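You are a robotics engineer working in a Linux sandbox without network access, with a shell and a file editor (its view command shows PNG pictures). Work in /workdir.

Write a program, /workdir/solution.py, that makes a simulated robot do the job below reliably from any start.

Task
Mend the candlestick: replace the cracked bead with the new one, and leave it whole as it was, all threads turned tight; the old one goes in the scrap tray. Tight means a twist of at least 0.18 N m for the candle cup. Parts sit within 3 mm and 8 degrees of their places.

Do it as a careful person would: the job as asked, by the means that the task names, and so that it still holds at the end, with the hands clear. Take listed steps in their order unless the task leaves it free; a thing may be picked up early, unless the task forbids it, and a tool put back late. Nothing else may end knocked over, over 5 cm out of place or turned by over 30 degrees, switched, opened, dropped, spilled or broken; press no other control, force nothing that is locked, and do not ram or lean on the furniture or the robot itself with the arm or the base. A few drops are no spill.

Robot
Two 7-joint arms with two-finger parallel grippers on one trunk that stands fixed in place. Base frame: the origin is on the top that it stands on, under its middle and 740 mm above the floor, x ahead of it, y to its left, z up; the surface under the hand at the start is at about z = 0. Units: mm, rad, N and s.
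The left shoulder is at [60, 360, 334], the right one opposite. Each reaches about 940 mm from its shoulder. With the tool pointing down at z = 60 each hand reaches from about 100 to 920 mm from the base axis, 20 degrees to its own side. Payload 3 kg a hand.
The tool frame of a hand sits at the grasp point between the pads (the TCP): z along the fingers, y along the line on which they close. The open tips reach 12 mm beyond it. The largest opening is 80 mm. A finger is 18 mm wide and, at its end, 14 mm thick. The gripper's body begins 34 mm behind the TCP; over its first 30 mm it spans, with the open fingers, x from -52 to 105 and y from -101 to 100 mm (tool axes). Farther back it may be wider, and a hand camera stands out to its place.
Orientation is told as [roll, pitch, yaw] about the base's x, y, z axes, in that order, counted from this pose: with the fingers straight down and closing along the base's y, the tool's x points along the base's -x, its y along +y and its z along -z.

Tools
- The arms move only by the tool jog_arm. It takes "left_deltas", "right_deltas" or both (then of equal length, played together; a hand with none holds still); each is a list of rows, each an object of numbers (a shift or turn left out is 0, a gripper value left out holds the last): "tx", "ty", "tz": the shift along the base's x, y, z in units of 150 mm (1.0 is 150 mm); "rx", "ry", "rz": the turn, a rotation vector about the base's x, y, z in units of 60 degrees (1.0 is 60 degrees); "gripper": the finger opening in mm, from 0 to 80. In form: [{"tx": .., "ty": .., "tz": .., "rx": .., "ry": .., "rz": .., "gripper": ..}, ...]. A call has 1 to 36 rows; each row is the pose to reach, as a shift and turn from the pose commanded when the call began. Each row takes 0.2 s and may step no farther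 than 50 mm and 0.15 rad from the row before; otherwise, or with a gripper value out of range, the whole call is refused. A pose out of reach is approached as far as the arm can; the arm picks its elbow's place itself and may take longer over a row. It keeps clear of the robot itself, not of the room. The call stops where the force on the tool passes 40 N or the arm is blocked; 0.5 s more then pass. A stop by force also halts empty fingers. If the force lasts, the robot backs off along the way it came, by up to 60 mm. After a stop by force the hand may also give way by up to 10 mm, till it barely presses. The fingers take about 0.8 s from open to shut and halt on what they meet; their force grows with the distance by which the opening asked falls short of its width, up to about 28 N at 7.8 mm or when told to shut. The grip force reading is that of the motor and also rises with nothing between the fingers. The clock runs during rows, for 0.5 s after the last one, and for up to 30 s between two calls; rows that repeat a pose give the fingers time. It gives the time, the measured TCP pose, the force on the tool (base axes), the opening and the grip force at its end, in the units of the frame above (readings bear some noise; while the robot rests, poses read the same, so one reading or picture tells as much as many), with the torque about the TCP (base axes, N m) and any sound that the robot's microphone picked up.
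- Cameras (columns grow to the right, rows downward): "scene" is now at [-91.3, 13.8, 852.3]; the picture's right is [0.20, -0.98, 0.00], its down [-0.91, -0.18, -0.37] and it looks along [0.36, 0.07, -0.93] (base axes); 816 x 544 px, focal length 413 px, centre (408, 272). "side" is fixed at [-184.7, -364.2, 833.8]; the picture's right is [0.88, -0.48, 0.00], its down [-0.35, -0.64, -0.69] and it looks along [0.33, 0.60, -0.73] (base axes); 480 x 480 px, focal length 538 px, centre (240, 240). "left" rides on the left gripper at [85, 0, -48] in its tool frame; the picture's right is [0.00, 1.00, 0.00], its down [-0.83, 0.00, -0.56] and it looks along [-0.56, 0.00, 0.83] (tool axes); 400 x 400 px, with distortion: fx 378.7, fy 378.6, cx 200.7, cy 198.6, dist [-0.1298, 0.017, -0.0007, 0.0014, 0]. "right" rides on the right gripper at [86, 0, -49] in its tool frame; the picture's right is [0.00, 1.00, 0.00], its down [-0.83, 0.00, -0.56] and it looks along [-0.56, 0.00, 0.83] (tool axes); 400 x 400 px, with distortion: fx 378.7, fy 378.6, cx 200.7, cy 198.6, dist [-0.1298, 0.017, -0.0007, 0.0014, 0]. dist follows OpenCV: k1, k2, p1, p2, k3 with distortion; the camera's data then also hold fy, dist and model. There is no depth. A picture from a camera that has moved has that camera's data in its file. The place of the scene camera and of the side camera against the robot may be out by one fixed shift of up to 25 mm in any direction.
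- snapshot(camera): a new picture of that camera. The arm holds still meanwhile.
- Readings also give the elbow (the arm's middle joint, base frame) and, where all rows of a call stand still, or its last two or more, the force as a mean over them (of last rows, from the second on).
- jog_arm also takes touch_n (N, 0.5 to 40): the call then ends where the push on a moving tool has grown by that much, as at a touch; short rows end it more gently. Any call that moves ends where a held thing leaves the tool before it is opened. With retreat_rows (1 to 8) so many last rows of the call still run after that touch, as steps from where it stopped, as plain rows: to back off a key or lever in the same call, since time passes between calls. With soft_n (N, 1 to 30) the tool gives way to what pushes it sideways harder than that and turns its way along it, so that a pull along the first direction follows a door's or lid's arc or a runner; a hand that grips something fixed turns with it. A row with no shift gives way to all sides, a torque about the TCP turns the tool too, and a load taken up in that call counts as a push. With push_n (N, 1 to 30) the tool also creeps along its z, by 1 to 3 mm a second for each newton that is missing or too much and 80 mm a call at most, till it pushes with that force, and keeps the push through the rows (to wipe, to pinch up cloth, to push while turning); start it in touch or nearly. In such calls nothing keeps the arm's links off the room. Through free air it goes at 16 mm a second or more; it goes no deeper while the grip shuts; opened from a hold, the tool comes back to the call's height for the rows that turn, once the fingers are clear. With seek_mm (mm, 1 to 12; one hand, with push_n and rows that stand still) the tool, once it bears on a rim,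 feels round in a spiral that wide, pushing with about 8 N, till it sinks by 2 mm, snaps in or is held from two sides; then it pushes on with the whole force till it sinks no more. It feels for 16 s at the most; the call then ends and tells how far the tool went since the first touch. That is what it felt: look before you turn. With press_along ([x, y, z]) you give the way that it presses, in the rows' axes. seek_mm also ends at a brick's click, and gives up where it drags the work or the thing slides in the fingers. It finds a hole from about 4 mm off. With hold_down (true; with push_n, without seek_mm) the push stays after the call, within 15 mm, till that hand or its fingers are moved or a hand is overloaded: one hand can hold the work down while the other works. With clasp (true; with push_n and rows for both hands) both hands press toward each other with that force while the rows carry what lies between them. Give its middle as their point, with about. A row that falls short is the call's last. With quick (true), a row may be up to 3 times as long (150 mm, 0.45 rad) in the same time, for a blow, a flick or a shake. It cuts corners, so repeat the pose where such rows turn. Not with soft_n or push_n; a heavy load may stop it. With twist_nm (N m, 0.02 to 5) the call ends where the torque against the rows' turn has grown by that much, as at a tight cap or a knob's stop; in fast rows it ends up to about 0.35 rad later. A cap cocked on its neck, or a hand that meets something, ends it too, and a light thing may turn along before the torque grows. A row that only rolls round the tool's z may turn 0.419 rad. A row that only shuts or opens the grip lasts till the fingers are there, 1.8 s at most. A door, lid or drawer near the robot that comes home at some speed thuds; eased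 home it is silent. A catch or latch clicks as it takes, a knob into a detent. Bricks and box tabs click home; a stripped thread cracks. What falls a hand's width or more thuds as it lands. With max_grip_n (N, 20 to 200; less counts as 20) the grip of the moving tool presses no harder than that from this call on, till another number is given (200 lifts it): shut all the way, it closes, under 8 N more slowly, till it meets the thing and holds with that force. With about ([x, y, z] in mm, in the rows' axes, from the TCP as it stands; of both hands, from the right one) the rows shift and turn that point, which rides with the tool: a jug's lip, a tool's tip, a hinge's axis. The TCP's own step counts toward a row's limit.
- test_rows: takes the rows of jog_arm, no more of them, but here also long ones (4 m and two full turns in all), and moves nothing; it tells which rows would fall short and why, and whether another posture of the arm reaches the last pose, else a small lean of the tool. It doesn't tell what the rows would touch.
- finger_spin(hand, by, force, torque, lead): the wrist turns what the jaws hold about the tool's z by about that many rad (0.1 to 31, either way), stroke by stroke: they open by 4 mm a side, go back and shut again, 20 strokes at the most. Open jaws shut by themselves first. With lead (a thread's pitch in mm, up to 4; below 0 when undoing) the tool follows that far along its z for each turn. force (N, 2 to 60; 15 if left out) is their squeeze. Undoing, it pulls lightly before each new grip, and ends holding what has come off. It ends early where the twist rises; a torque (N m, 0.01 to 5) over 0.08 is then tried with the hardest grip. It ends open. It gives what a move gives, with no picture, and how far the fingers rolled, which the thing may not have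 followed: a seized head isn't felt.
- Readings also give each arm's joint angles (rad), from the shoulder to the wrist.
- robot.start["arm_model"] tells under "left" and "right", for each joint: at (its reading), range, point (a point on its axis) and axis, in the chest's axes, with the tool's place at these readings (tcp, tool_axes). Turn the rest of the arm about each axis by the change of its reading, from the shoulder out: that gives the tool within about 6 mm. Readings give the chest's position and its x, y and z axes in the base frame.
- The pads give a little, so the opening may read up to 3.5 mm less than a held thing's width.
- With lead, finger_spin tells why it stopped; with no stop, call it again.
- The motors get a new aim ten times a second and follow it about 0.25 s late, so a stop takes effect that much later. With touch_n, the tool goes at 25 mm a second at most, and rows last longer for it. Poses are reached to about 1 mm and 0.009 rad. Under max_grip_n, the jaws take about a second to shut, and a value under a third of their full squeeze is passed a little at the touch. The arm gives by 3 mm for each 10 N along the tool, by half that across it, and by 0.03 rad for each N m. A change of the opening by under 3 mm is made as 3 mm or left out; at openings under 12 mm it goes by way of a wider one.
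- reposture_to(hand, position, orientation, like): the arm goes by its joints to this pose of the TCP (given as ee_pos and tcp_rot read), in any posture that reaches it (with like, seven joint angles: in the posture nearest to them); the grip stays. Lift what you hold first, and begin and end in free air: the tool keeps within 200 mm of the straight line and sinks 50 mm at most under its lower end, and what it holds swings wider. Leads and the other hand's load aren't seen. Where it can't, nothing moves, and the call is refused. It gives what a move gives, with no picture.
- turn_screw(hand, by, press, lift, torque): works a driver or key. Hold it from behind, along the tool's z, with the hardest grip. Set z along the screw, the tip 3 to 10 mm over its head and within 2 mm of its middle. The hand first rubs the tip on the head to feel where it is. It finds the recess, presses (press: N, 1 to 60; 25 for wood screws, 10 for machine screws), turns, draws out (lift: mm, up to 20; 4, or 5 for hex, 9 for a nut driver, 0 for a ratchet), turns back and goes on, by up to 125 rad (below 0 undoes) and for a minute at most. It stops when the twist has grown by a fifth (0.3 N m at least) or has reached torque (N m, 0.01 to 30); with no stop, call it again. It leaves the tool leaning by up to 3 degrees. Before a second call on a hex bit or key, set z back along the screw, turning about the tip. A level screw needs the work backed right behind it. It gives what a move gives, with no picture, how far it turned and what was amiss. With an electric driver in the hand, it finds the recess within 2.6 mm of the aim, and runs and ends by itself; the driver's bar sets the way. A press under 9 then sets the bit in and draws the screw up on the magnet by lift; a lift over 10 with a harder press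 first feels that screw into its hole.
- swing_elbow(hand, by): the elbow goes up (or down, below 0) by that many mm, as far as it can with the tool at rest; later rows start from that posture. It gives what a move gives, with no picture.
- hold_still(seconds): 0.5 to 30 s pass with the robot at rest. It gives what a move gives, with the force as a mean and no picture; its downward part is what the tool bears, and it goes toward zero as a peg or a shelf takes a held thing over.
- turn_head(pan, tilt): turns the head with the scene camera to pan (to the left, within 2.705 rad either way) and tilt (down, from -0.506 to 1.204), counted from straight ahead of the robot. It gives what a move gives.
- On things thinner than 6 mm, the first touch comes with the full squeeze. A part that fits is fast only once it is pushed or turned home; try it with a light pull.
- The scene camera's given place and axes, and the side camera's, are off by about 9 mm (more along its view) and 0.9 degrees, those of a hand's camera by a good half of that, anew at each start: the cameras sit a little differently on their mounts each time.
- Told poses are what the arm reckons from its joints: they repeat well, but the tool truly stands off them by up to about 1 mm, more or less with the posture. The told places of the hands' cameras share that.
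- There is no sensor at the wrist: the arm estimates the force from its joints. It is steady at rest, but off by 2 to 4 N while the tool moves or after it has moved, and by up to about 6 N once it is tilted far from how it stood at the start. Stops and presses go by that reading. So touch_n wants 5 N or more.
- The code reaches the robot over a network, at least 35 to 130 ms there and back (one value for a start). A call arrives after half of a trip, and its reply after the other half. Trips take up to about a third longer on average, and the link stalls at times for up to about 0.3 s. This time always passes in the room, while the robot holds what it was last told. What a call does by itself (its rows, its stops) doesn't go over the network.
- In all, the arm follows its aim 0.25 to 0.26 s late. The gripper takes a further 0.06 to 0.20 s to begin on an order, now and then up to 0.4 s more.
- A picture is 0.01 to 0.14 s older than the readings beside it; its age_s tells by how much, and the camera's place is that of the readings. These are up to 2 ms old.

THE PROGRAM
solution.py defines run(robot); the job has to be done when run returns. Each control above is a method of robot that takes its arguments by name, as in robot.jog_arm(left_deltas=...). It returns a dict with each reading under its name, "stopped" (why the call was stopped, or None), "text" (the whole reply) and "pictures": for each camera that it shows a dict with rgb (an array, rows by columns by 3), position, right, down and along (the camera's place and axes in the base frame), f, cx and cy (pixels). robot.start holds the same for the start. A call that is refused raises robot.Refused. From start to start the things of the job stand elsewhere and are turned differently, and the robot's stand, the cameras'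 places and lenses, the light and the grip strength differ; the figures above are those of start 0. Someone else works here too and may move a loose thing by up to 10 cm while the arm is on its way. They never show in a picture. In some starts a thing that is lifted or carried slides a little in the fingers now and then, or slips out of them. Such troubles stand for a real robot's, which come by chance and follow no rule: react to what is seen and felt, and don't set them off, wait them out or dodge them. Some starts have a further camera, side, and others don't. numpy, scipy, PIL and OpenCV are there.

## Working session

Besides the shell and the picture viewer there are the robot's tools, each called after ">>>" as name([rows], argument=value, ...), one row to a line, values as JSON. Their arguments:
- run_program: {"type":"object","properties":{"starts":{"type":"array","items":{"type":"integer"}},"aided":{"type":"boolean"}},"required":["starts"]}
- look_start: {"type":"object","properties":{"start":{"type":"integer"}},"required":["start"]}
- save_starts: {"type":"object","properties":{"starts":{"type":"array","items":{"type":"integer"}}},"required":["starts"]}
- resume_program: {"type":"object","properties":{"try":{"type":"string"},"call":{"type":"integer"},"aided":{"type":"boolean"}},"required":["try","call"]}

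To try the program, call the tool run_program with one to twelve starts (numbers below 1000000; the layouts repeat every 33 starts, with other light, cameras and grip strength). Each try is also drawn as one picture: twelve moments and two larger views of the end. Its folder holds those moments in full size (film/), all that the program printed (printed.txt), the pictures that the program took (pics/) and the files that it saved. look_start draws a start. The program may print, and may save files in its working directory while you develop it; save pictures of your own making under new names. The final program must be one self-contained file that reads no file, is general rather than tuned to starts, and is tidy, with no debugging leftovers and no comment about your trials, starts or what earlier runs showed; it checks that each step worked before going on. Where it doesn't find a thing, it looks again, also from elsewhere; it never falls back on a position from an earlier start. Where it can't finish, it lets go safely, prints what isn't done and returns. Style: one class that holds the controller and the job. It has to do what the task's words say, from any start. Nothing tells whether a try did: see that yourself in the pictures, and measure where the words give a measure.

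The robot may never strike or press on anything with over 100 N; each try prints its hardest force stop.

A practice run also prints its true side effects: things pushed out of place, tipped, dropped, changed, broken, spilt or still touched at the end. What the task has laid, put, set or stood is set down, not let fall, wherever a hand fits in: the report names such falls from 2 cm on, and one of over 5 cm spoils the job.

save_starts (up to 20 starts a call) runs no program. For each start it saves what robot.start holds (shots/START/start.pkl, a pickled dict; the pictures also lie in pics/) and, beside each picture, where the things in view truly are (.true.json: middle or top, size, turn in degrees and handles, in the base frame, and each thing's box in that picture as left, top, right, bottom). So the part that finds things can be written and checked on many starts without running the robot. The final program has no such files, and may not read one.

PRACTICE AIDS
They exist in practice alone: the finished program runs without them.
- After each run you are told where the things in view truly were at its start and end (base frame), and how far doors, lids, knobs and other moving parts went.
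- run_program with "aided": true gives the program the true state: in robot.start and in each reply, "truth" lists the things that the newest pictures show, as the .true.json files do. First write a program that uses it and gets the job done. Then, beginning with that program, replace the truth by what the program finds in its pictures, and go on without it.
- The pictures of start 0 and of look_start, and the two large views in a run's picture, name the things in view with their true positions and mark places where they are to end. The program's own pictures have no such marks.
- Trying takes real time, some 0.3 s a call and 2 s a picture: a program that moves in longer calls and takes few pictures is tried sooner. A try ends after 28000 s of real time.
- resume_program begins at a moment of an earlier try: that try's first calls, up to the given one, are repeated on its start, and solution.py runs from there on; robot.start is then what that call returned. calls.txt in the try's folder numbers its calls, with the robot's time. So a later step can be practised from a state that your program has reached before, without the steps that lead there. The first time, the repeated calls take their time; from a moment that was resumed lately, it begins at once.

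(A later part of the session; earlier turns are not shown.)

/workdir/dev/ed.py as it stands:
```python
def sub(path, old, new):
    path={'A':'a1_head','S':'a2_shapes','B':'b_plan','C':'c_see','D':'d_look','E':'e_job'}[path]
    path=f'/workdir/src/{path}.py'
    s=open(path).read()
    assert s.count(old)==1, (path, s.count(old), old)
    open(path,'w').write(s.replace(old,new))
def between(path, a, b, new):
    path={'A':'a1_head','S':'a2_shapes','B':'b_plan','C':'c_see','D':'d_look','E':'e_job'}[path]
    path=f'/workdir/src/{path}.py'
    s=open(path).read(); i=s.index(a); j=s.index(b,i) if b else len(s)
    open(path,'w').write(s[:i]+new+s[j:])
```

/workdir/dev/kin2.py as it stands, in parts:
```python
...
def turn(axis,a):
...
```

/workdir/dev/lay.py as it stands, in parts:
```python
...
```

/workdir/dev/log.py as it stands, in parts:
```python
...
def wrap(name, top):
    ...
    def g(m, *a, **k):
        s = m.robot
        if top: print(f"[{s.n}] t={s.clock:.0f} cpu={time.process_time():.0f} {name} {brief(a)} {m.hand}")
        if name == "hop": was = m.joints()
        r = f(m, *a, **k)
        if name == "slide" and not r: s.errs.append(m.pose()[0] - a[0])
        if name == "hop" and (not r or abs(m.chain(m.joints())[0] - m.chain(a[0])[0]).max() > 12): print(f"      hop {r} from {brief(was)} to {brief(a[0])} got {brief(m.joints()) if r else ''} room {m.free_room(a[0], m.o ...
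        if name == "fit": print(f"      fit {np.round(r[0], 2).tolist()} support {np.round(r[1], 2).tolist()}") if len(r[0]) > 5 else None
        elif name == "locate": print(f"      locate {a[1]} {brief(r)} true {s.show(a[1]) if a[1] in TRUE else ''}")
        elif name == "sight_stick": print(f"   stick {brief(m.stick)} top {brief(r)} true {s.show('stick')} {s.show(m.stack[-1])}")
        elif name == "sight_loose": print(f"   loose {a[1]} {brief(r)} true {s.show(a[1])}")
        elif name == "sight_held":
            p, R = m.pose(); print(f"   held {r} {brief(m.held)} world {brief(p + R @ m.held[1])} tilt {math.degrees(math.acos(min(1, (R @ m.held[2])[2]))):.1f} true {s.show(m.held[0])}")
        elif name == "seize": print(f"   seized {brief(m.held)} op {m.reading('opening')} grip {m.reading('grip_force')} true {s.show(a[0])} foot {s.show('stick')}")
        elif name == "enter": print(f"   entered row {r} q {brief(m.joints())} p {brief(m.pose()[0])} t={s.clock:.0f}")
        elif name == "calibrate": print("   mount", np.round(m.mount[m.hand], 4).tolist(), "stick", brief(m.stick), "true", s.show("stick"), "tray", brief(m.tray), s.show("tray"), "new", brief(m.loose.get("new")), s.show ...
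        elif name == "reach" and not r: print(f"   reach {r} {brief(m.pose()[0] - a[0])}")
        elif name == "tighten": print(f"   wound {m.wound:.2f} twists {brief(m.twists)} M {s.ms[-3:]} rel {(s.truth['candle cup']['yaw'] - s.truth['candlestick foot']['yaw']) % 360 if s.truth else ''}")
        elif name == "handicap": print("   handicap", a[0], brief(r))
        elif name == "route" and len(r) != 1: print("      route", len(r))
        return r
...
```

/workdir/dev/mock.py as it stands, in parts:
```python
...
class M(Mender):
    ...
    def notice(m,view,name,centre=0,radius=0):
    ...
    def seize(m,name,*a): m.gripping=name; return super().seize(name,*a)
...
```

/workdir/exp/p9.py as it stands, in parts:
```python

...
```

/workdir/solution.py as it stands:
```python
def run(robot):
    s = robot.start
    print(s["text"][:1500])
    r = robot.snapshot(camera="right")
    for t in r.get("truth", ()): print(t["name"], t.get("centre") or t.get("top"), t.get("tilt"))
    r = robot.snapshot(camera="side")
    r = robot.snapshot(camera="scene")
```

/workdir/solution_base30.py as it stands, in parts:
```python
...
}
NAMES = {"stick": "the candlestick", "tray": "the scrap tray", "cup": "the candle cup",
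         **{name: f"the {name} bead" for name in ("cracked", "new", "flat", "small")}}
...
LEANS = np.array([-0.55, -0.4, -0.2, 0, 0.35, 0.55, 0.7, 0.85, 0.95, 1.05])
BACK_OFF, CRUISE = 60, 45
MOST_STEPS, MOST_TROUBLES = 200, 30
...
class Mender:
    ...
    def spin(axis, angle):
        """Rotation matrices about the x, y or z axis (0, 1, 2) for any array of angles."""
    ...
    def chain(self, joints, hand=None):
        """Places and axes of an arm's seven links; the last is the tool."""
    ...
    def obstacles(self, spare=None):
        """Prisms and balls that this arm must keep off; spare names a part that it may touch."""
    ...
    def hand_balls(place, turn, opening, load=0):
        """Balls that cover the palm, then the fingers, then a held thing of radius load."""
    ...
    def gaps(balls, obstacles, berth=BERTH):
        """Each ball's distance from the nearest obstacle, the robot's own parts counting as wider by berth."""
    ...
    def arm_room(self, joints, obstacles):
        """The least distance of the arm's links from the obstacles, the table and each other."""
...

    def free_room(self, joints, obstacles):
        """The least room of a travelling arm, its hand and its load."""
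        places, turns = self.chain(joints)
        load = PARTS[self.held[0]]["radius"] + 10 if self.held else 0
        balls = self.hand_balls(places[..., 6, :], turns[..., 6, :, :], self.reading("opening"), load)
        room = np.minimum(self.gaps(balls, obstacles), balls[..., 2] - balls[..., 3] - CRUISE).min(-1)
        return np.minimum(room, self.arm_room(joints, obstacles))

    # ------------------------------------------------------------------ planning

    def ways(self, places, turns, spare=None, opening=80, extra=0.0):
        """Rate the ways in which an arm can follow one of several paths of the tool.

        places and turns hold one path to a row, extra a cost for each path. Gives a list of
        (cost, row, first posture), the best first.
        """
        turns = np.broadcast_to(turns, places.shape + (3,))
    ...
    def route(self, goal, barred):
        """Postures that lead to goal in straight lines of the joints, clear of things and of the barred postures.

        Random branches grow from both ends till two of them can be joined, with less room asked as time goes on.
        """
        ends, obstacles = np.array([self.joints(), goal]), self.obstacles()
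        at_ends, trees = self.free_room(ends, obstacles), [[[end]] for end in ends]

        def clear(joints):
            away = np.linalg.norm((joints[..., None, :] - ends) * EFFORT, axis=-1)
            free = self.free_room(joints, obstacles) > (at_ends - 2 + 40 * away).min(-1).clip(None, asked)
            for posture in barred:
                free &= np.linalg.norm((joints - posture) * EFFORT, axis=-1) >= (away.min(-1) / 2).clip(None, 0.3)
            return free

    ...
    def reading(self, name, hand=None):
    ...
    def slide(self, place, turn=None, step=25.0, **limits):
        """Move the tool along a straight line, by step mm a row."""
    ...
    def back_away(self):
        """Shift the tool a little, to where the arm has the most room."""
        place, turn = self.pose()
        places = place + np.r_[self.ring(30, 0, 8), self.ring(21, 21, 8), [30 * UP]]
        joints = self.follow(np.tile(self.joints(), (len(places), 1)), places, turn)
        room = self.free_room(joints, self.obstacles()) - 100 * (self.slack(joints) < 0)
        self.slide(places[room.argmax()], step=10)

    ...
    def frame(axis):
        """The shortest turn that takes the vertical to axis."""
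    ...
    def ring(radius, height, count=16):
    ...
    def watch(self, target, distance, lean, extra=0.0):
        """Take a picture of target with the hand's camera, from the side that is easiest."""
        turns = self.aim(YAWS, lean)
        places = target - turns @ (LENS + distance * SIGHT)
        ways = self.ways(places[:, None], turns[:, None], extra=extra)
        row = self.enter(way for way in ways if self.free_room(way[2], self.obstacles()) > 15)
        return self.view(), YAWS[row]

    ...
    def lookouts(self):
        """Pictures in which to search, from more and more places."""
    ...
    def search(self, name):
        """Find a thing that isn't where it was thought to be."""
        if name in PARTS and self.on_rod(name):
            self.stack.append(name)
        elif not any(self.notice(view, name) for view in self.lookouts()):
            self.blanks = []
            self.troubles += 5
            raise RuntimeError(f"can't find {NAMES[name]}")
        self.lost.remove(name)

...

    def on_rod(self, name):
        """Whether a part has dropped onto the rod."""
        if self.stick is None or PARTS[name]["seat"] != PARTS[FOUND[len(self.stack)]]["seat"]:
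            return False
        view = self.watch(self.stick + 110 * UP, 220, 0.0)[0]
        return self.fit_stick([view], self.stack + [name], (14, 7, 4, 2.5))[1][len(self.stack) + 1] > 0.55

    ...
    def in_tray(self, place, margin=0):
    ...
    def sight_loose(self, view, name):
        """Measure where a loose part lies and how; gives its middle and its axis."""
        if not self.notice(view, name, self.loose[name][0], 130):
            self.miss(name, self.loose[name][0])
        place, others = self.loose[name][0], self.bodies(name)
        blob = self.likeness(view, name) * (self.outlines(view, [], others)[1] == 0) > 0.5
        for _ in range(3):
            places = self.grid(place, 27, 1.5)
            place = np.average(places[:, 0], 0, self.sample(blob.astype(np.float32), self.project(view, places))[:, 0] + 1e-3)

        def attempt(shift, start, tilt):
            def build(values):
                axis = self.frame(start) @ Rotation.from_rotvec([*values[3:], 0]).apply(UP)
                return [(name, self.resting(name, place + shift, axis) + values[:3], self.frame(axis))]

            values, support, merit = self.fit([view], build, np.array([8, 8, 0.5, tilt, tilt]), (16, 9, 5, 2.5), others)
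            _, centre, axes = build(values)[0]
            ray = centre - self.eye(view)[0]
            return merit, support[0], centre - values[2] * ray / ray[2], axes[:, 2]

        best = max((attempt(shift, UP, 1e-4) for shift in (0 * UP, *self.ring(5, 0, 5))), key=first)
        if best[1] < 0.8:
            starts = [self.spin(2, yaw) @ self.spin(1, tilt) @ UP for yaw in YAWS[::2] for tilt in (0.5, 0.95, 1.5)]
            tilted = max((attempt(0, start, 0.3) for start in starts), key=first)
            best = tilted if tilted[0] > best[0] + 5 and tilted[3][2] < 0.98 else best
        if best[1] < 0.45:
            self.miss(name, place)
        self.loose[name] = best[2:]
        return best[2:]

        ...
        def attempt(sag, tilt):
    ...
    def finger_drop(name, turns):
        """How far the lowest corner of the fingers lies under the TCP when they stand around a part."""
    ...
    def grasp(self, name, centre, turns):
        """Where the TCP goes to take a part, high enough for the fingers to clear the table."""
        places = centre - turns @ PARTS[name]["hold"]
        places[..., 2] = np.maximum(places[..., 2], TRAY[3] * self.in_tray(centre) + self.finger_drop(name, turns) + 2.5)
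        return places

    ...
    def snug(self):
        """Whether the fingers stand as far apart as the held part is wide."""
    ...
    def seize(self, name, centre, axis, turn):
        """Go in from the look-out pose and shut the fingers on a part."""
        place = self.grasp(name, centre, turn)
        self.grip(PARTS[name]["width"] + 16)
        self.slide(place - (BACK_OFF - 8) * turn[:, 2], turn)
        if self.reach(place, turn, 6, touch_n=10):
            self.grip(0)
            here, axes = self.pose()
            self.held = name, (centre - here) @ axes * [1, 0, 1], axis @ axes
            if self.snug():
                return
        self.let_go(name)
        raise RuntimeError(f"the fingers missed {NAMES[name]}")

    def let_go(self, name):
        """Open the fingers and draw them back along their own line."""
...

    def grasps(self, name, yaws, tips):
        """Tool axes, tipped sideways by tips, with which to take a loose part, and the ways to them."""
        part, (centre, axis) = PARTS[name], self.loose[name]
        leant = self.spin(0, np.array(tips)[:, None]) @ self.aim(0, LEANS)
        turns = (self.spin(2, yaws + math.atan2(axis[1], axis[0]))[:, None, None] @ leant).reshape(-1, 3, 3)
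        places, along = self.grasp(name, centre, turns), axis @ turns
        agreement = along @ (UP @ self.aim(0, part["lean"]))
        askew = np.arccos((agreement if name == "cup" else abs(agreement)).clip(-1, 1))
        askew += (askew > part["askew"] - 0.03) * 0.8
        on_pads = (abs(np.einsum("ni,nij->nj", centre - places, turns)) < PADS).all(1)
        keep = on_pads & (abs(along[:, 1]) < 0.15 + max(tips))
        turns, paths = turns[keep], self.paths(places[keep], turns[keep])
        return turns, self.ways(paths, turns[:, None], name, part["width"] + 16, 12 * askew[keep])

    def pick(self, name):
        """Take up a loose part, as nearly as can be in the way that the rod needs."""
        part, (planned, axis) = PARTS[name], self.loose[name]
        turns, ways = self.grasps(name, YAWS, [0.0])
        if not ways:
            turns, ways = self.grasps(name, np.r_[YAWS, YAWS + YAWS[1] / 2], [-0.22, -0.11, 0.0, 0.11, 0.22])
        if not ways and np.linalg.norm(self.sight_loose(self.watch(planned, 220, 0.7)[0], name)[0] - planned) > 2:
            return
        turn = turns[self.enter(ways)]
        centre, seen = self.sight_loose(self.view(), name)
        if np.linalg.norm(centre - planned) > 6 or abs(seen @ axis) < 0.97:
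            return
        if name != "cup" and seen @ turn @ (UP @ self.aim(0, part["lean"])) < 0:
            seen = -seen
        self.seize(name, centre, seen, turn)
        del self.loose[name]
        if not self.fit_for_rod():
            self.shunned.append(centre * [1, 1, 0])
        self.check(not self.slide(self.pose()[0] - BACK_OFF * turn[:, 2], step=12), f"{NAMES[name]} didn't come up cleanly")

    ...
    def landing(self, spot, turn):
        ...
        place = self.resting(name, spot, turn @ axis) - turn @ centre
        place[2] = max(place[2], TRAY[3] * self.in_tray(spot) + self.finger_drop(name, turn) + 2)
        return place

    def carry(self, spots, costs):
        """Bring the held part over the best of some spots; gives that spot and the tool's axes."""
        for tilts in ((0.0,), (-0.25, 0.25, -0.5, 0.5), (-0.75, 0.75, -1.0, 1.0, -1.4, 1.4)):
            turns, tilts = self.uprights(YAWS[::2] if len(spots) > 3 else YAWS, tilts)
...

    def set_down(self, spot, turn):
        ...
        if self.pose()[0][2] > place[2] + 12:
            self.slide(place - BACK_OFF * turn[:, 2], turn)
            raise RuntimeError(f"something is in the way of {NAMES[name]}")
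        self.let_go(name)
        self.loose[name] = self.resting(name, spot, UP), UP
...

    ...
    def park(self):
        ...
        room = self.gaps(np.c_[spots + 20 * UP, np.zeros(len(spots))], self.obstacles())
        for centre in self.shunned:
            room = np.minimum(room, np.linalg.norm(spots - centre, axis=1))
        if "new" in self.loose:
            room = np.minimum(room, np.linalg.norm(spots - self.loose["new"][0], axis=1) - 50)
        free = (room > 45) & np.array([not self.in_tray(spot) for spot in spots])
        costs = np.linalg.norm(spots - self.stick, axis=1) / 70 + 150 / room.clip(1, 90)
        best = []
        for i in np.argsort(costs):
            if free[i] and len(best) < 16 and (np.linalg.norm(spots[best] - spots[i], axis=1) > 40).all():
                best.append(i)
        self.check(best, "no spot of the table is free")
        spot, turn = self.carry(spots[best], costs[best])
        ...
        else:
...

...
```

```bash
cd /workdir/dev; cat > /tmp/e1.py <<'EOF'
from ed import *
# per-ball room
between('B','    def free_room(','    # ------------------------------------------------------------------ planning','''    def rooms(self, joints, obstacles):
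        """The room of a travelling arm, the hand's height over the cruising level, and the room of each of its balls."""
        places, turns = self.chain(joints)
        load = PARTS[self.held[0]]["radius"] + 10 if self.held else 0
        balls = self.hand_balls(places[..., 6, :], turns[..., 6, :, :], self.reading("opening"), load)
        height = (balls[..., 2] - balls[..., 3]).min(-1) - CRUISE
        return np.concatenate([np.stack([self.arm_room(joints, obstacles), height], -1), self.gaps(balls, obstacles)], -1)

''')
sub('B','at_ends, trees = self.free_room(ends, obstacles), [[[end]] for end in ends]','at_ends, trees = self.rooms(ends, obstacles), [[[end]] for end in ends]')
sub('B','free = self.free_room(joints, obstacles) > (at_ends - 2 + 40 * away).min(-1).clip(None, asked)',
 'free = (self.rooms(joints, obstacles) > (at_ends - 2 + 40 * away[..., None]).min(-2).clip(None, asked)).all(-1)')
sub('B','room = self.free_room(joints, self.obstacles()) - 100','room = self.rooms(joints, self.obstacles()).min(-1) - 100')
sub('D','if self.free_room(way[2], self.obstacles()) > 15','if self.rooms(way[2], self.obstacles()).min() > 15')
# on_rod with a full rod, wider search
sub('D','''        if self.stick is None or PARTS[name]["seat"] != PARTS[FOUND[len(self.stack)]]["seat"]:''','''        if self.stick is None or name in self.loose or (name,) not in (order[len(self.stack):][:1] for order in (FOUND, MENDED)):''')
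sub('D','elif not any(self.notice(view, name) for view in self.lookouts()):','elif not any(self.notice(view, name, MIDDLE, 480) for view in self.lookouts()):')
# stable poses
sub('D','''        def attempt(shift, start, tilt):
            def build(values):
                axis = self.frame(start) @ Rotation.from_rotvec([*values[3:], 0]).apply(UP)
''','''        def attempt(shift, yaw, tilt, give):
            def build(values):
                axis = self.spin(2, yaw + values[3]) @ self.spin(1, tilt + values[4]) @ UP
''')
sub('D','np.array([8, 8, 0.5, tilt, tilt])','np.array([8, 8, 0.5, 0.3, give])')
sub('D','attempt(shift, UP, 1e-4) for','attempt(shift, 0, 0, 1e-4) for')
sub('D','''            starts = [self.spin(2, yaw) @ self.spin(1, tilt) @ UP for yaw in YAWS[::2] for tilt in (0.5, 0.95, 1.5)]
            tilted = max((attempt(0, start, 0.3) for start in starts), key=first)
''','''            tilts, give = CUP_TILTS if name == "cup" else BEAD_TILTS
            tilted = max((attempt(shift, yaw, tilt, give) for shift, yaw in zip(self.ring(3, 0, 12), YAWS[::2])
                          for tilt in tilts), key=first)
''')
sub('A','''NAMES = {''','''# The tilts in which a fallen part may lie, and how far off them.
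CUP_TILTS, BEAD_TILTS = ((1.465, np.pi), 1e-4), ((0.5, 0.95, 1.5), 0.3)

NAMES = {''')
sub('A','''BACK_OFF, CRUISE''','''TABLE_LEANS = (-0.45, 0.9)
BACK_OFF, CRUISE''')
# side-aware grasps
sub('E','''    def grasps(self, name, yaws, tips):''','''    def upper(self, name, along):
        """A part's axis in the tool frame; of a bead's two ends, the one that is easier to turn up."""
        easiest = UP @ self.aim(0, np.mean(TABLE_LEANS))
        return along if name == "cup" else np.where((along @ easiest)[..., None] < 0, -along, along)

    def grasps(self, name, yaws, tips):''')
sub('E','''        places, along = self.grasp(name, centre, turns), axis @ turns
        agreement = along @ (UP @ self.aim(0, part["lean"]))
        askew = np.arccos((agreement if name == "cup" else abs(agreement)).clip(-1, 1))
        askew += (askew > part["askew"] - 0.03) * 0.8
''','''        places, along = self.grasp(name, centre, turns), self.upper(name, axis @ turns)
        askew = np.arccos((along @ (UP @ self.aim(0, part["lean"]))).clip(-1, 1))
        lean = np.arctan2(along[:, 0], -along[:, 2])
        costs = 12 * askew + 10 * (askew > part["askew"] - 0.03) + 40 * abs(lean - lean.clip(*TABLE_LEANS))
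''')
sub('E','part["width"] + 16, 12 * askew[keep])','part["width"] + 16, costs[keep])')
sub('E','''        if np.linalg.norm(centre - planned) > 6 or abs(seen @ axis) < 0.97:
            return
        if name != "cup" and seen @ turn @ (UP @ self.aim(0, part["lean"])) < 0:
            seen = -seen
        self.seize(name, centre, seen, turn)
''','''        if np.linalg.norm(centre - planned) > 6 or (seen @ axis if name == "cup" else abs(seen @ axis)) < 0.97:
            return
        self.seize(name, centre, turn @ self.upper(name, seen @ turn), turn)
''')
sub('E','        part, (planned, axis) = PARTS[name], self.loose[name]\n','        planned, axis = self.loose[name]\n')
sub('E','(-0.75, 0.75, -1.0, 1.0, -1.4, 1.4)):','(-0.75, 0.75, -1.0, 1.0, -1.4, 1.4), (-1.7, 1.7, -2.0, 2.0)):')
sub('E','self.finger_drop(name, turns) + 2.5)','self.finger_drop(name, turns) + 1.3)')
sub('E','self.finger_drop(name, turn) + 2)','self.finger_drop(name, turn) + 1.3)')
# park: soft wishes
sub('E','''        for centre in self.shunned:
            room = np.minimum(room, np.linalg.norm(spots - centre, axis=1))
        if "new" in self.loose:
            room = np.minimum(room, np.linalg.norm(spots - self.loose["new"][0], axis=1) - 50)
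        free = (room > 45) & np.array([not self.in_tray(spot) for spot in spots])
        costs = np.linalg.norm(spots - self.stick, axis=1) / 70 + 150 / room.clip(1, 90)
''','''        free = (room > 45) & np.array([not self.in_tray(spot) for spot in spots])
        if "new" in self.loose:
            room = np.minimum(room, np.linalg.norm(spots - self.loose["new"][0], axis=1) - 50)
        costs = np.linalg.norm(spots - self.stick, axis=1) / 70 + 150 / room.clip(10, 90)
        for centre in self.shunned:
            costs += 12 * np.exp(-((spots - centre) ** 2).sum(1) / 50 ** 2)
''')
# look again when something is in the way
sub('D','''    def on_rod(self, name):''','''    def doubt(self, but):
        """Have the other loose things looked for again, as one of them may have been moved into the way."""
        self.lost += [name for name in (*self.loose, "tray") if name not in (but, "cracked", *self.lost)]

    def on_rod(self, name):''')
sub('E','''            if self.snug():
                return
        self.let_go(name)
''','''            if self.snug():
                return
        elif name in self.loose:
            self.doubt(name)
        self.let_go(name)
''')
sub('E','''            self.slide(place - BACK_OFF * turn[:, 2], turn)
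            raise RuntimeError(f"something''','''            self.slide(place - BACK_OFF * turn[:, 2], turn)
            self.doubt(name)
            raise RuntimeError(f"something''')
EOF
PYTHONPATH=. python3 /tmp/e1.py; sed -i 's/m.free_room(a\[0\], m.obstacles()):.0f/m.rooms(a[0], m.obstacles())[2:].min():.0f/' log.py; grep -n free_room ../src/*.py *.py; time OMP_NUM_THREADS=1 python3 mock.py
```

```text
bench.py:5:    tight = self.free_room(ends, obstacles) - 2
bench.py:9:        return self.free_room(joints, obstacles) > (tight + 40 * away).min(-1).clip(None, max(25 - K['dec'] * it, K['lo']))
cem.py:4:    ends = self.free_room(np.array([here, goal]), obstacles)
cem.py:9:        return ((ends - 2 + 40 * away).min(-1).clip(None, 25) - self.free_room(lines, obstacles)).clip(0)
e11.py:24:        w=m.ways(h,P[:,None],R[:,None]); w=[x for x in w if m.free_room(h,x[2],m.obstacles(h))>12]
e12.py:22:sub('B','''            return self.free_room(joints, obstacles) > (at_ends - 2 + 40 * away).min(-1).clip(None, asked)
e12.py:23:''','''            free = self.free_room(joints, obstacles) > (at_ends - 2 + 40 * away).min(-1).clip(None, asked)
t29.py:10:            if name=='route': print('  route',r and len(r),np.round(a[0],2),'from',m.joints().round(2),m.pose()[0].round(),'room',m.free_room(np.array([m.joints(),a[0]]),m.obstacles()).round(),file=sys.stderr) if len(r)!=1 else None
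t31.py:8:    print('   rest room',m.free_room(REST,obs), 'start room',m.free_room(m.joints(),obs))
t31.py:10:        print('   via',via,m.chain(via)[0][6],m.free_room(via,obs))
0 OK [265. 124.] [ 84. 128.] r calls 283 path 48 flips 0 limit 0 tr 0 14s 
1 OK [189.  42.] [247. -98.] r calls 280 path 45 flips 0 limit 0 tr 0 14s 
2 OK [  53. -144.] [268. -89.] l calls 281 path 54 flips 0 limit 0 tr 0 14s 
3 OK [264. -37.] [ 222. -159.] l calls 278 path 46 flips 0 limit 0 tr 0 14s 
5 OK [277. -24.] [185. 107.] l calls 269 path 38 flips 1 limit 0 tr 0 12s 
4 OK [184. 111.] [155.  -8.] r calls 305 path 66 flips 0 limit 0 tr 0 15s 
6 OK [177. 141.] [18. 92.] r calls 290 path 64 flips 2 limit 0 tr 0 12s 
7 OK [215. 126.] [90. -3.] r calls 300 path 52 flips 0 limit 0 tr 0 15s 
8 OK [164. 241.] [91. 43.] r calls 466 path 42 flips 0 limit 0 tr 0 10s 
9 OK [100. 134.] [124.  26.] r calls 280 path 55 flips 0 limit 0 tr 0 11s 
10 OK [156. 127.] [108. -20.] r calls 300 path 65 flips 0 limit 0 tr 0 14s 
11 OK [237. -67.] [  45. -158.] l calls 276 path 44 flips 3 limit 0 tr 0 15s 
12 OK [169. 142.] [153.  13.] r calls 280 path 47 flips 0 limit 0 tr 0 10s 
13 OK [130. 146.] [181.   3.] r calls 282 path 47 flips 0 limit 0 tr 0 10s 
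14 OK [238. -16.] [111. 109.] l calls 272 path 42 flips 0 limit 0 tr 0 12s 
15 OK [240. -79.] [109.  39.] l calls 281 path 45 flips 0 limit 0 tr 0 12s 
16 OK [ 50. 183.] [222. 125.] r calls 327 path 58 flips 0 limit 0 tr 0 10s 
17 OK [100. 157.] [129. -31.] r calls 277 path 48 flips 0 limit 0 tr 0 10s 
18 OK [ 91. 205.] [175.  48.] r calls 483 path 53 flips 0 limit 0 tr 1 9s take.le cali!l take.ri cali unsc*20 park take.sm park take.fl park take.cr scra pick.ne thre pick.fl thre pick.sm thre pick.cu thre tigh*20
19 OK [138.  25.] [ 39. -87.] r calls 280 path 51 flips 0 limit 0 tr 0 11s 
20 OK [122.   3.] [ 34. 154.] r calls 285 path 58 flips 0 limit 0 tr 0 13s 
21 OK [127. 133.] [195.  21.] r calls 284 path 52 flips 1 limit 0 tr 0 9s 
22 OK [204. 142.] [231. -48.] r calls 278 path 45 flips 0 limit 0 tr 0 12s 
23 OK [194. 147.] [166. -47.] r calls 290 path 65 flips 0 limit 0 tr 0 13s 
24 OK [109. 109.] [239.  66.] r calls 292 path 64 flips 1 limit 0 tr 0 12s 
25 OK [226. 109.] [ 89. -62.] r calls 283 path 47 flips 0 limit 0 tr 0 10s 
26 OK [266.   6.] [133. -25.] r calls 273 path 41 flips 1 limit 0 tr 0 14s 
27 OK [  18. -173.] [108. -75.] l calls 295 path 57 flips 0 limit 0 tr 0 13s 
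28 OK [257.  18.] [  67. -121.] r calls 268 path 41 flips 0 limit 0 tr 0 12s 
29 OK [127.  44.] [160. -84.] r calls 274 path 44 flips 0 limit 0 tr 0 12s 
31 OK [ 79. 165.] [210.  39.] r calls 292 path 54 flips 0 limit 0 tr 0 12s 
30 OK [195. 108.] [  11. -120.] r calls 294 path 60 flips 8 limit 0 tr 0 16s 
32 OK [164. 113.] [212.  -8.] r calls 283 path 50 flips 0 limit 0 tr 0 11s 
real	3m24.016s
user	6m8.179s
sys	0m13.145s
```

```bash
cd /workdir; cat src/*.py dev/log.py exp/p9.py > solution.py; python3 -c "import solution"
```

```text
(no output)
```

>>> run_program(starts=[35,39,43,45,47,48,52,55], aided=true)

```text
start 35: the program ran to its end; ended at 466 s after 280 calls; force stops 0; side effects: cs cup on the floor; picture: runs/033_start35/film.png
truly, at the start (base frame, mm): candlestick foot middle [53.0, -144.0, 81.0], turned -59.0 degrees; large bead middle [53.0, -144.0, 51.0], turned -59.0 degrees; bead middle [268.0, -89.0, 18.0], turned -3.0 degrees; flat bead middle [53.0, -144.0, 117.0], turned -59.0 degrees; small bead middle [53.0, -144.0, 140.0], turned -59.0 degrees; candle cup middle [53.0, -144.0, 173.0], turned -59.0 degrees; cracked bead middle [53.0, -144.0, 90.0], turned -59.0 degrees; scrap tray top [230.0, -318.0, 4.0], turned -62.0 degrees; candlestick leaflet middle [427.0, -97.0, 133.0], turned -92.0 degrees; scrap tray middle [230.0, -318.0, 12.0], turned -62.0 degrees
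truly, at the end (base frame, mm): candlestick foot middle [51.0, -145.0, 81.0], turned -58.0 degrees; large bead middle [51.0, -145.0, 51.0], turned -58.0 degrees; bead middle [268.0, -89.0, 18.0], turned -3.0 degrees; flat bead middle [51.0, -145.0, 118.0], turned -58.0 degrees; small bead middle [51.0, -145.0, 140.0], turned -58.0 degrees; candle cup middle [-335.0, -29.0, -724.0], turned 118.0 degrees; cracked bead middle [51.0, -145.0, 90.0], turned -58.0 degrees; scrap tray top [230.0, -318.0, 4.0], turned -62.0 degrees; scrap tray middle [230.0, -318.0, 12.0], turned -62.0 degrees
1 Traceback plan [('cup', 0), ('flat', 1)]
1 Trouble: injected drop.
5 Trouble: can't find the candle cup.
1 Not done: the new bead isn't on the rod; the candle cup isn't on the rod; the cracked bead

start 39: the program ran to its end; ended at 1013 s after 521 calls; force stops 0; side effects: cs cracked was dropped, not set down; picture: runs/033_start39/film.png
truly, at the start (base frame, mm): candlestick foot middle [177.0, 141.0, 81.0], turned -165.0 degrees; large bead middle [177.0, 141.0, 51.0], turned -165.0 degrees; bead middle [18.0, 92.0, 18.0], turned 170.0 degrees; flat bead middle [177.0, 141.0, 117.0], turned -165.0 degrees; small bead middle [177.0, 141.0, 140.0], turned -165.0 degrees; candle cup middle [177.0, 141.0, 173.0], turned -165.0 degrees; cracked bead middle [177.0, 141.0, 90.0], turned -165.0 degrees; scrap tray top [139.0, -86.0, 4.0], turned -5.0 degrees; candlestick leaflet middle [404.0, 216.0, 133.0], turned -99.0 degrees
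truly, at the end (base frame, mm): candlestick foot middle [178.0, 144.0, 81.0], turned -161.0 degrees; large bead middle [178.0, 145.0, 51.0], turned -163.0 degrees; bead middle [18.0, 92.0, 18.0], turned 170.0 degrees; flat bead middle [301.0, -89.0, 10.0], turned -162.0 degrees; small bead middle [121.0, 31.0, 13.0], turned 110.0 degrees; candle cup middle [258.0, 19.0, 20.0], turned 72.0 degrees; cracked bead middle [91.0, 8.0, 19.0], turned -157.0 degrees; scrap tray top [139.0, -86.0, 4.0], turned -5.0 degrees; candlestick leaflet middle [404.0, 216.0, 133.0], turned -99.0 degrees
1 Traceback plan [('cracked', 0), ('cup', 0)]
2 Trouble: injected drop.
14 Trouble: the right arm has no clear way there.
13 Trouble: the left arm has no clear way there.
1 Trouble: the cracked bead isn't where it was.
1 Not done: the new bead isn't on the rod; the flat bead isn't on the rod; the small bead is

start 43: the program ran to its end; ended at 705 s after 459 calls; force stops 0; side effects: cs cream on the floor; picture: runs/033_start43/film.png
truly, at the start (base frame, mm): candlestick foot middle [156.0, 127.0, 81.0], turned -58.0 degrees; large bead middle [156.0, 127.0, 51.0], turned -58.0 degrees; bead middle [108.0, -20.0, 18.0], turned 134.0 degrees; flat bead middle [156.0, 127.0, 117.0], turned -58.0 degrees; small bead middle [156.0, 127.0, 140.0], turned -58.0 degrees; candle cup middle [156.0, 127.0, 173.0], turned -58.0 degrees; cracked bead middle [156.0, 127.0, 90.0], turned -58.0 degrees; scrap tray top [144.0, -161.0, 4.0], turned -58.0 degrees; candlestick leaflet middle [374.0, 209.0, 133.0], turned -94.0 degrees
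truly, at the end (base frame, mm): candlestick foot middle [157.0, 127.0, 81.0], turned -58.0 degrees; large bead middle [157.0, 127.0, 51.0], turned -57.0 degrees; bead middle [157.0, 127.0, 90.0], turned 148.0 degrees; flat bead middle [-922.0, -207.0, -730.0], turned 175.0 degrees; small bead middle [268.0, -86.0, 13.0], turned -178.0 degrees; candle cup middle [-49.0, 218.0, 16.0], turned -172.0 degrees; cracked bead middle [141.0, -162.0, 22.0], turned -104.0 degrees; scrap tray top [144.0, -161.0, 4.0], turned -58.0 degrees; candlestick leaflet middle [374.0, 209.0, 133.0], turned -94.0 degrees
1 Traceback plan [('cup', 0), ('small', 1)]
1 Trouble: injected drop.
1 Trouble: the arm was stopped on its way: stopped (right hand): the held thing left the too
5 Trouble: can't find the flat bead.
1 Not done: the flat bead isn't on the rod; the small bead isn't on the rod; the candle cup

start 45: the program ran to its end; ended at 664 s after 413 calls; force stops 0; side effects: none; picture: runs/033_start45/film.png
truly, at the start (base frame, mm): candlestick foot middle [169.0, 142.0, 81.0], turned -45.0 degrees; large bead middle [169.0, 142.0, 51.0], turned -45.0 degrees; bead middle [153.0, 13.0, 18.0], turned -72.0 degrees; flat bead middle [169.0, 142.0, 117.0], turned -45.0 degrees; small bead middle [169.0, 142.0, 140.0], turned -45.0 degrees; candle cup middle [169.0, 142.0, 173.0], turned -45.0 degrees; cracked bead middle [169.0, 142.0, 90.0], turned -45.0 degrees; scrap tray top [71.0, -157.0, 4.0], turned -74.0 degrees; candlestick leaflet middle [439.0, 68.0, 133.0], turned -84.0 degrees
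truly, at the end (base frame, mm): candlestick foot middle [169.0, 146.0, 81.0], turned -53.0 degrees; large bead middle [169.0, 146.0, 51.0], turned -53.0 degrees; bead middle [169.0, 146.0, 90.0], turned -83.0 degrees; flat bead middle [168.0, 146.0, 117.0], turned -47.0 degrees; small bead middle [169.0, 146.0, 140.0], turned -29.0 degrees; candle cup middle [169.0, 146.0, 173.0], turned -19.0 degrees; cracked bead middle [71.0, -157.0, 22.0], turned 3.0 degrees; scrap tray top [71.0, -157.0, 4.0], turned -74.0 degrees
1 Traceback plan [('cup', 1), ('flat', 1)]
2 Trouble: injected drop.
1 The candlestick is mended.

start 47: the program ran to its end; ended at 517 s after 332 calls; force stops 0; side effects: none; picture: runs/033_start47/film.png
truly, at the start (base frame, mm): candlestick foot middle [238.0, -16.0, 81.0], turned -75.0 degrees; large bead middle [238.0, -16.0, 51.0], turned -75.0 degrees; bead middle [111.0, 109.0, 18.0], turned -142.0 degrees; flat bead middle [238.0, -16.0, 117.0], turned -75.0 degrees; small bead middle [238.0, -16.0, 140.0], turned -75.0 degrees; candle cup middle [238.0, -16.0, 173.0], turned -75.0 degrees; cracked bead middle [238.0, -16.0, 90.0], turned -75.0 degrees; scrap tray top [74.0, -141.0, 4.0], turned 104.0 degrees; candlestick leaflet middle [474.0, -90.0, 133.0], turned -83.0 degrees
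truly, at the end (base frame, mm): candlestick foot middle [243.0, -8.0, 81.0], turned -89.0 degrees; large bead middle [244.0, -8.0, 51.0], turned -89.0 degrees; bead middle [244.0, -8.0, 90.0], turned -98.0 degrees; flat bead middle [244.0, -8.0, 117.0], turned -90.0 degrees; small bead middle [244.0, -8.0, 140.0], turned -88.0 degrees; candle cup middle [243.0, -8.0, 173.0], turned -75.0 degrees; cracked bead middle [73.0, -142.0, 22.0], turned -163.0 degrees; scrap tray top [74.0, -141.0, 4.0], turned 104.0 degrees
1 Traceback plan [('cup', 1), ('flat', 1)]
1 The candlestick is mended.

start 48: the program ran to its end; ended at 509 s after 338 calls; force stops 0; side effects: cs pink on the floor; picture: runs/033_start48/film.png
truly, at the start (base frame, mm): candlestick foot middle [240.0, -79.0, 81.0], turned 134.0 degrees; large bead middle [240.0, -79.0, 51.0], turned 134.0 degrees; bead middle [109.0, 39.0, 18.0], turned -77.0 degrees; flat bead middle [240.0, -79.0, 117.0], turned 134.0 degrees; small bead middle [240.0, -79.0, 140.0], turned 134.0 degrees; candle cup middle [240.0, -79.0, 173.0], turned 134.0 degrees; cracked bead middle [240.0, -79.0, 90.0], turned 134.0 degrees; scrap tray top [85.0, 163.0, 4.0], turned 119.0 degrees
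truly, at the end (base frame, mm): candlestick foot middle [240.0, -80.0, 81.0], turned 135.0 degrees; large bead middle [240.0, -80.0, 51.0], turned 135.0 degrees; bead middle [1118.0, 598.0, -722.0], turned -171.0 degrees; flat bead middle [240.0, -180.0, 10.0], turned 90.0 degrees; small bead middle [241.0, 59.0, 13.0], turned 150.0 degrees; candle cup middle [151.0, -180.0, 20.0], turned -100.0 degrees; cracked bead middle [83.0, 161.0, 22.0], turned -165.0 degrees; scrap tray top [85.0, 163.0, 4.0], turned 119.0 degrees
1 Traceback plan [('new', 1), ('small', 1)]
1 Trouble: injected drop.
5 Trouble: can't find the new bead.
1 Not done: the new bead isn't on the rod; the flat bead isn't on the rod; the small bead is

start 52: the program ran to its end; ended at 428 s after 282 calls; force stops 0; side effects: cs purple on the floor; picture: runs/033_start52/film.png
truly, at the start (base frame, mm): candlestick foot middle [138.0, 25.0, 81.0], turned 70.0 degrees; large bead middle [138.0, 25.0, 51.0], turned 70.0 degrees; bead middle [39.0, -87.0, 18.0], turned -162.0 degrees; flat bead middle [138.0, 25.0, 117.0], turned 70.0 degrees; small bead middle [138.0, 25.0, 140.0], turned 70.0 degrees; candle cup middle [138.0, 25.0, 173.0], turned 70.0 degrees; cracked bead middle [138.0, 25.0, 90.0], turned 70.0 degrees; scrap tray top [70.0, 202.0, 4.0], turned -169.0 degrees
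truly, at the end (base frame, mm): candlestick foot middle [137.0, 23.0, 81.0], turned 71.0 degrees; large bead middle [137.0, 23.0, 51.0], turned 72.0 degrees; bead middle [39.0, -87.0, 18.0], turned -162.0 degrees; flat bead middle [137.0, 23.0, 118.0], turned 72.0 degrees; small bead middle [-329.0, -1768.0, -724.0], turned -134.0 degrees; candle cup middle [151.0, -119.0, 20.0], turned -119.0 degrees; cracked bead middle [137.0, 23.0, 90.0], turned 72.0 degrees; scrap tray top [70.0, 202.0, 4.0], turned -169.0 degrees
1 Traceback plan [('small', 0), ('small', 1)]
1 Trouble: injected drop.
5 Trouble: can't find the small bead.
1 Not done: the new bead isn't on the rod; the small bead isn't on the rod; the candle cup i

start 55: the program ran to its end; ended at 1362 s after 819 calls; force stops 0; side effects: none; picture: runs/033_start55/film.png
truly, at the start (base frame, mm): candlestick foot middle [204.0, 142.0, 81.0], turned -123.0 degrees; large bead middle [204.0, 142.0, 51.0], turned -123.0 degrees; bead middle [231.0, -48.0, 18.0], turned 5.0 degrees; flat bead middle [204.0, 142.0, 117.0], turned -123.0 degrees; small bead middle [204.0, 142.0, 140.0], turned -123.0 degrees; candle cup middle [204.0, 142.0, 173.0], turned -123.0 degrees; cracked bead middle [204.0, 142.0, 90.0], turned -123.0 degrees; scrap tray top [225.0, -161.0, 4.0], turned -111.0 degrees; candlestick leaflet middle [482.0, 95.0, 133.0], turned -80.0 degrees
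truly, at the end (base frame, mm): candlestick foot middle [205.0, 144.0, 81.0], turned -119.0 degrees; large bead middle [205.0, 144.0, 51.0], turned -119.0 degrees; bead middle [205.0, 144.0, 90.0], turned -69.0 degrees; flat bead middle [206.0, 144.0, 118.0], turned -119.0 degrees; small bead middle [205.0, 145.0, 140.0], turned -132.0 degrees; candle cup middle [59.0, 89.0, 16.0], turned 112.0 degrees; cracked bead middle [224.0, -160.0, 22.0], turned -89.0 degrees; scrap tray top [225.0, -161.0, 4.0], turned -111.0 degrees
1 Traceback plan [('cup', 0), ('cup', 1)]
2 Trouble: injected drop.
6 Trouble: the candle cup isn't where it was.
4 Trouble: can't find the candle cup.
1 Trouble: the right arm has no clear way there.
1 Not done: the candle cup isn't on the rod; the cup isn't tight.
```

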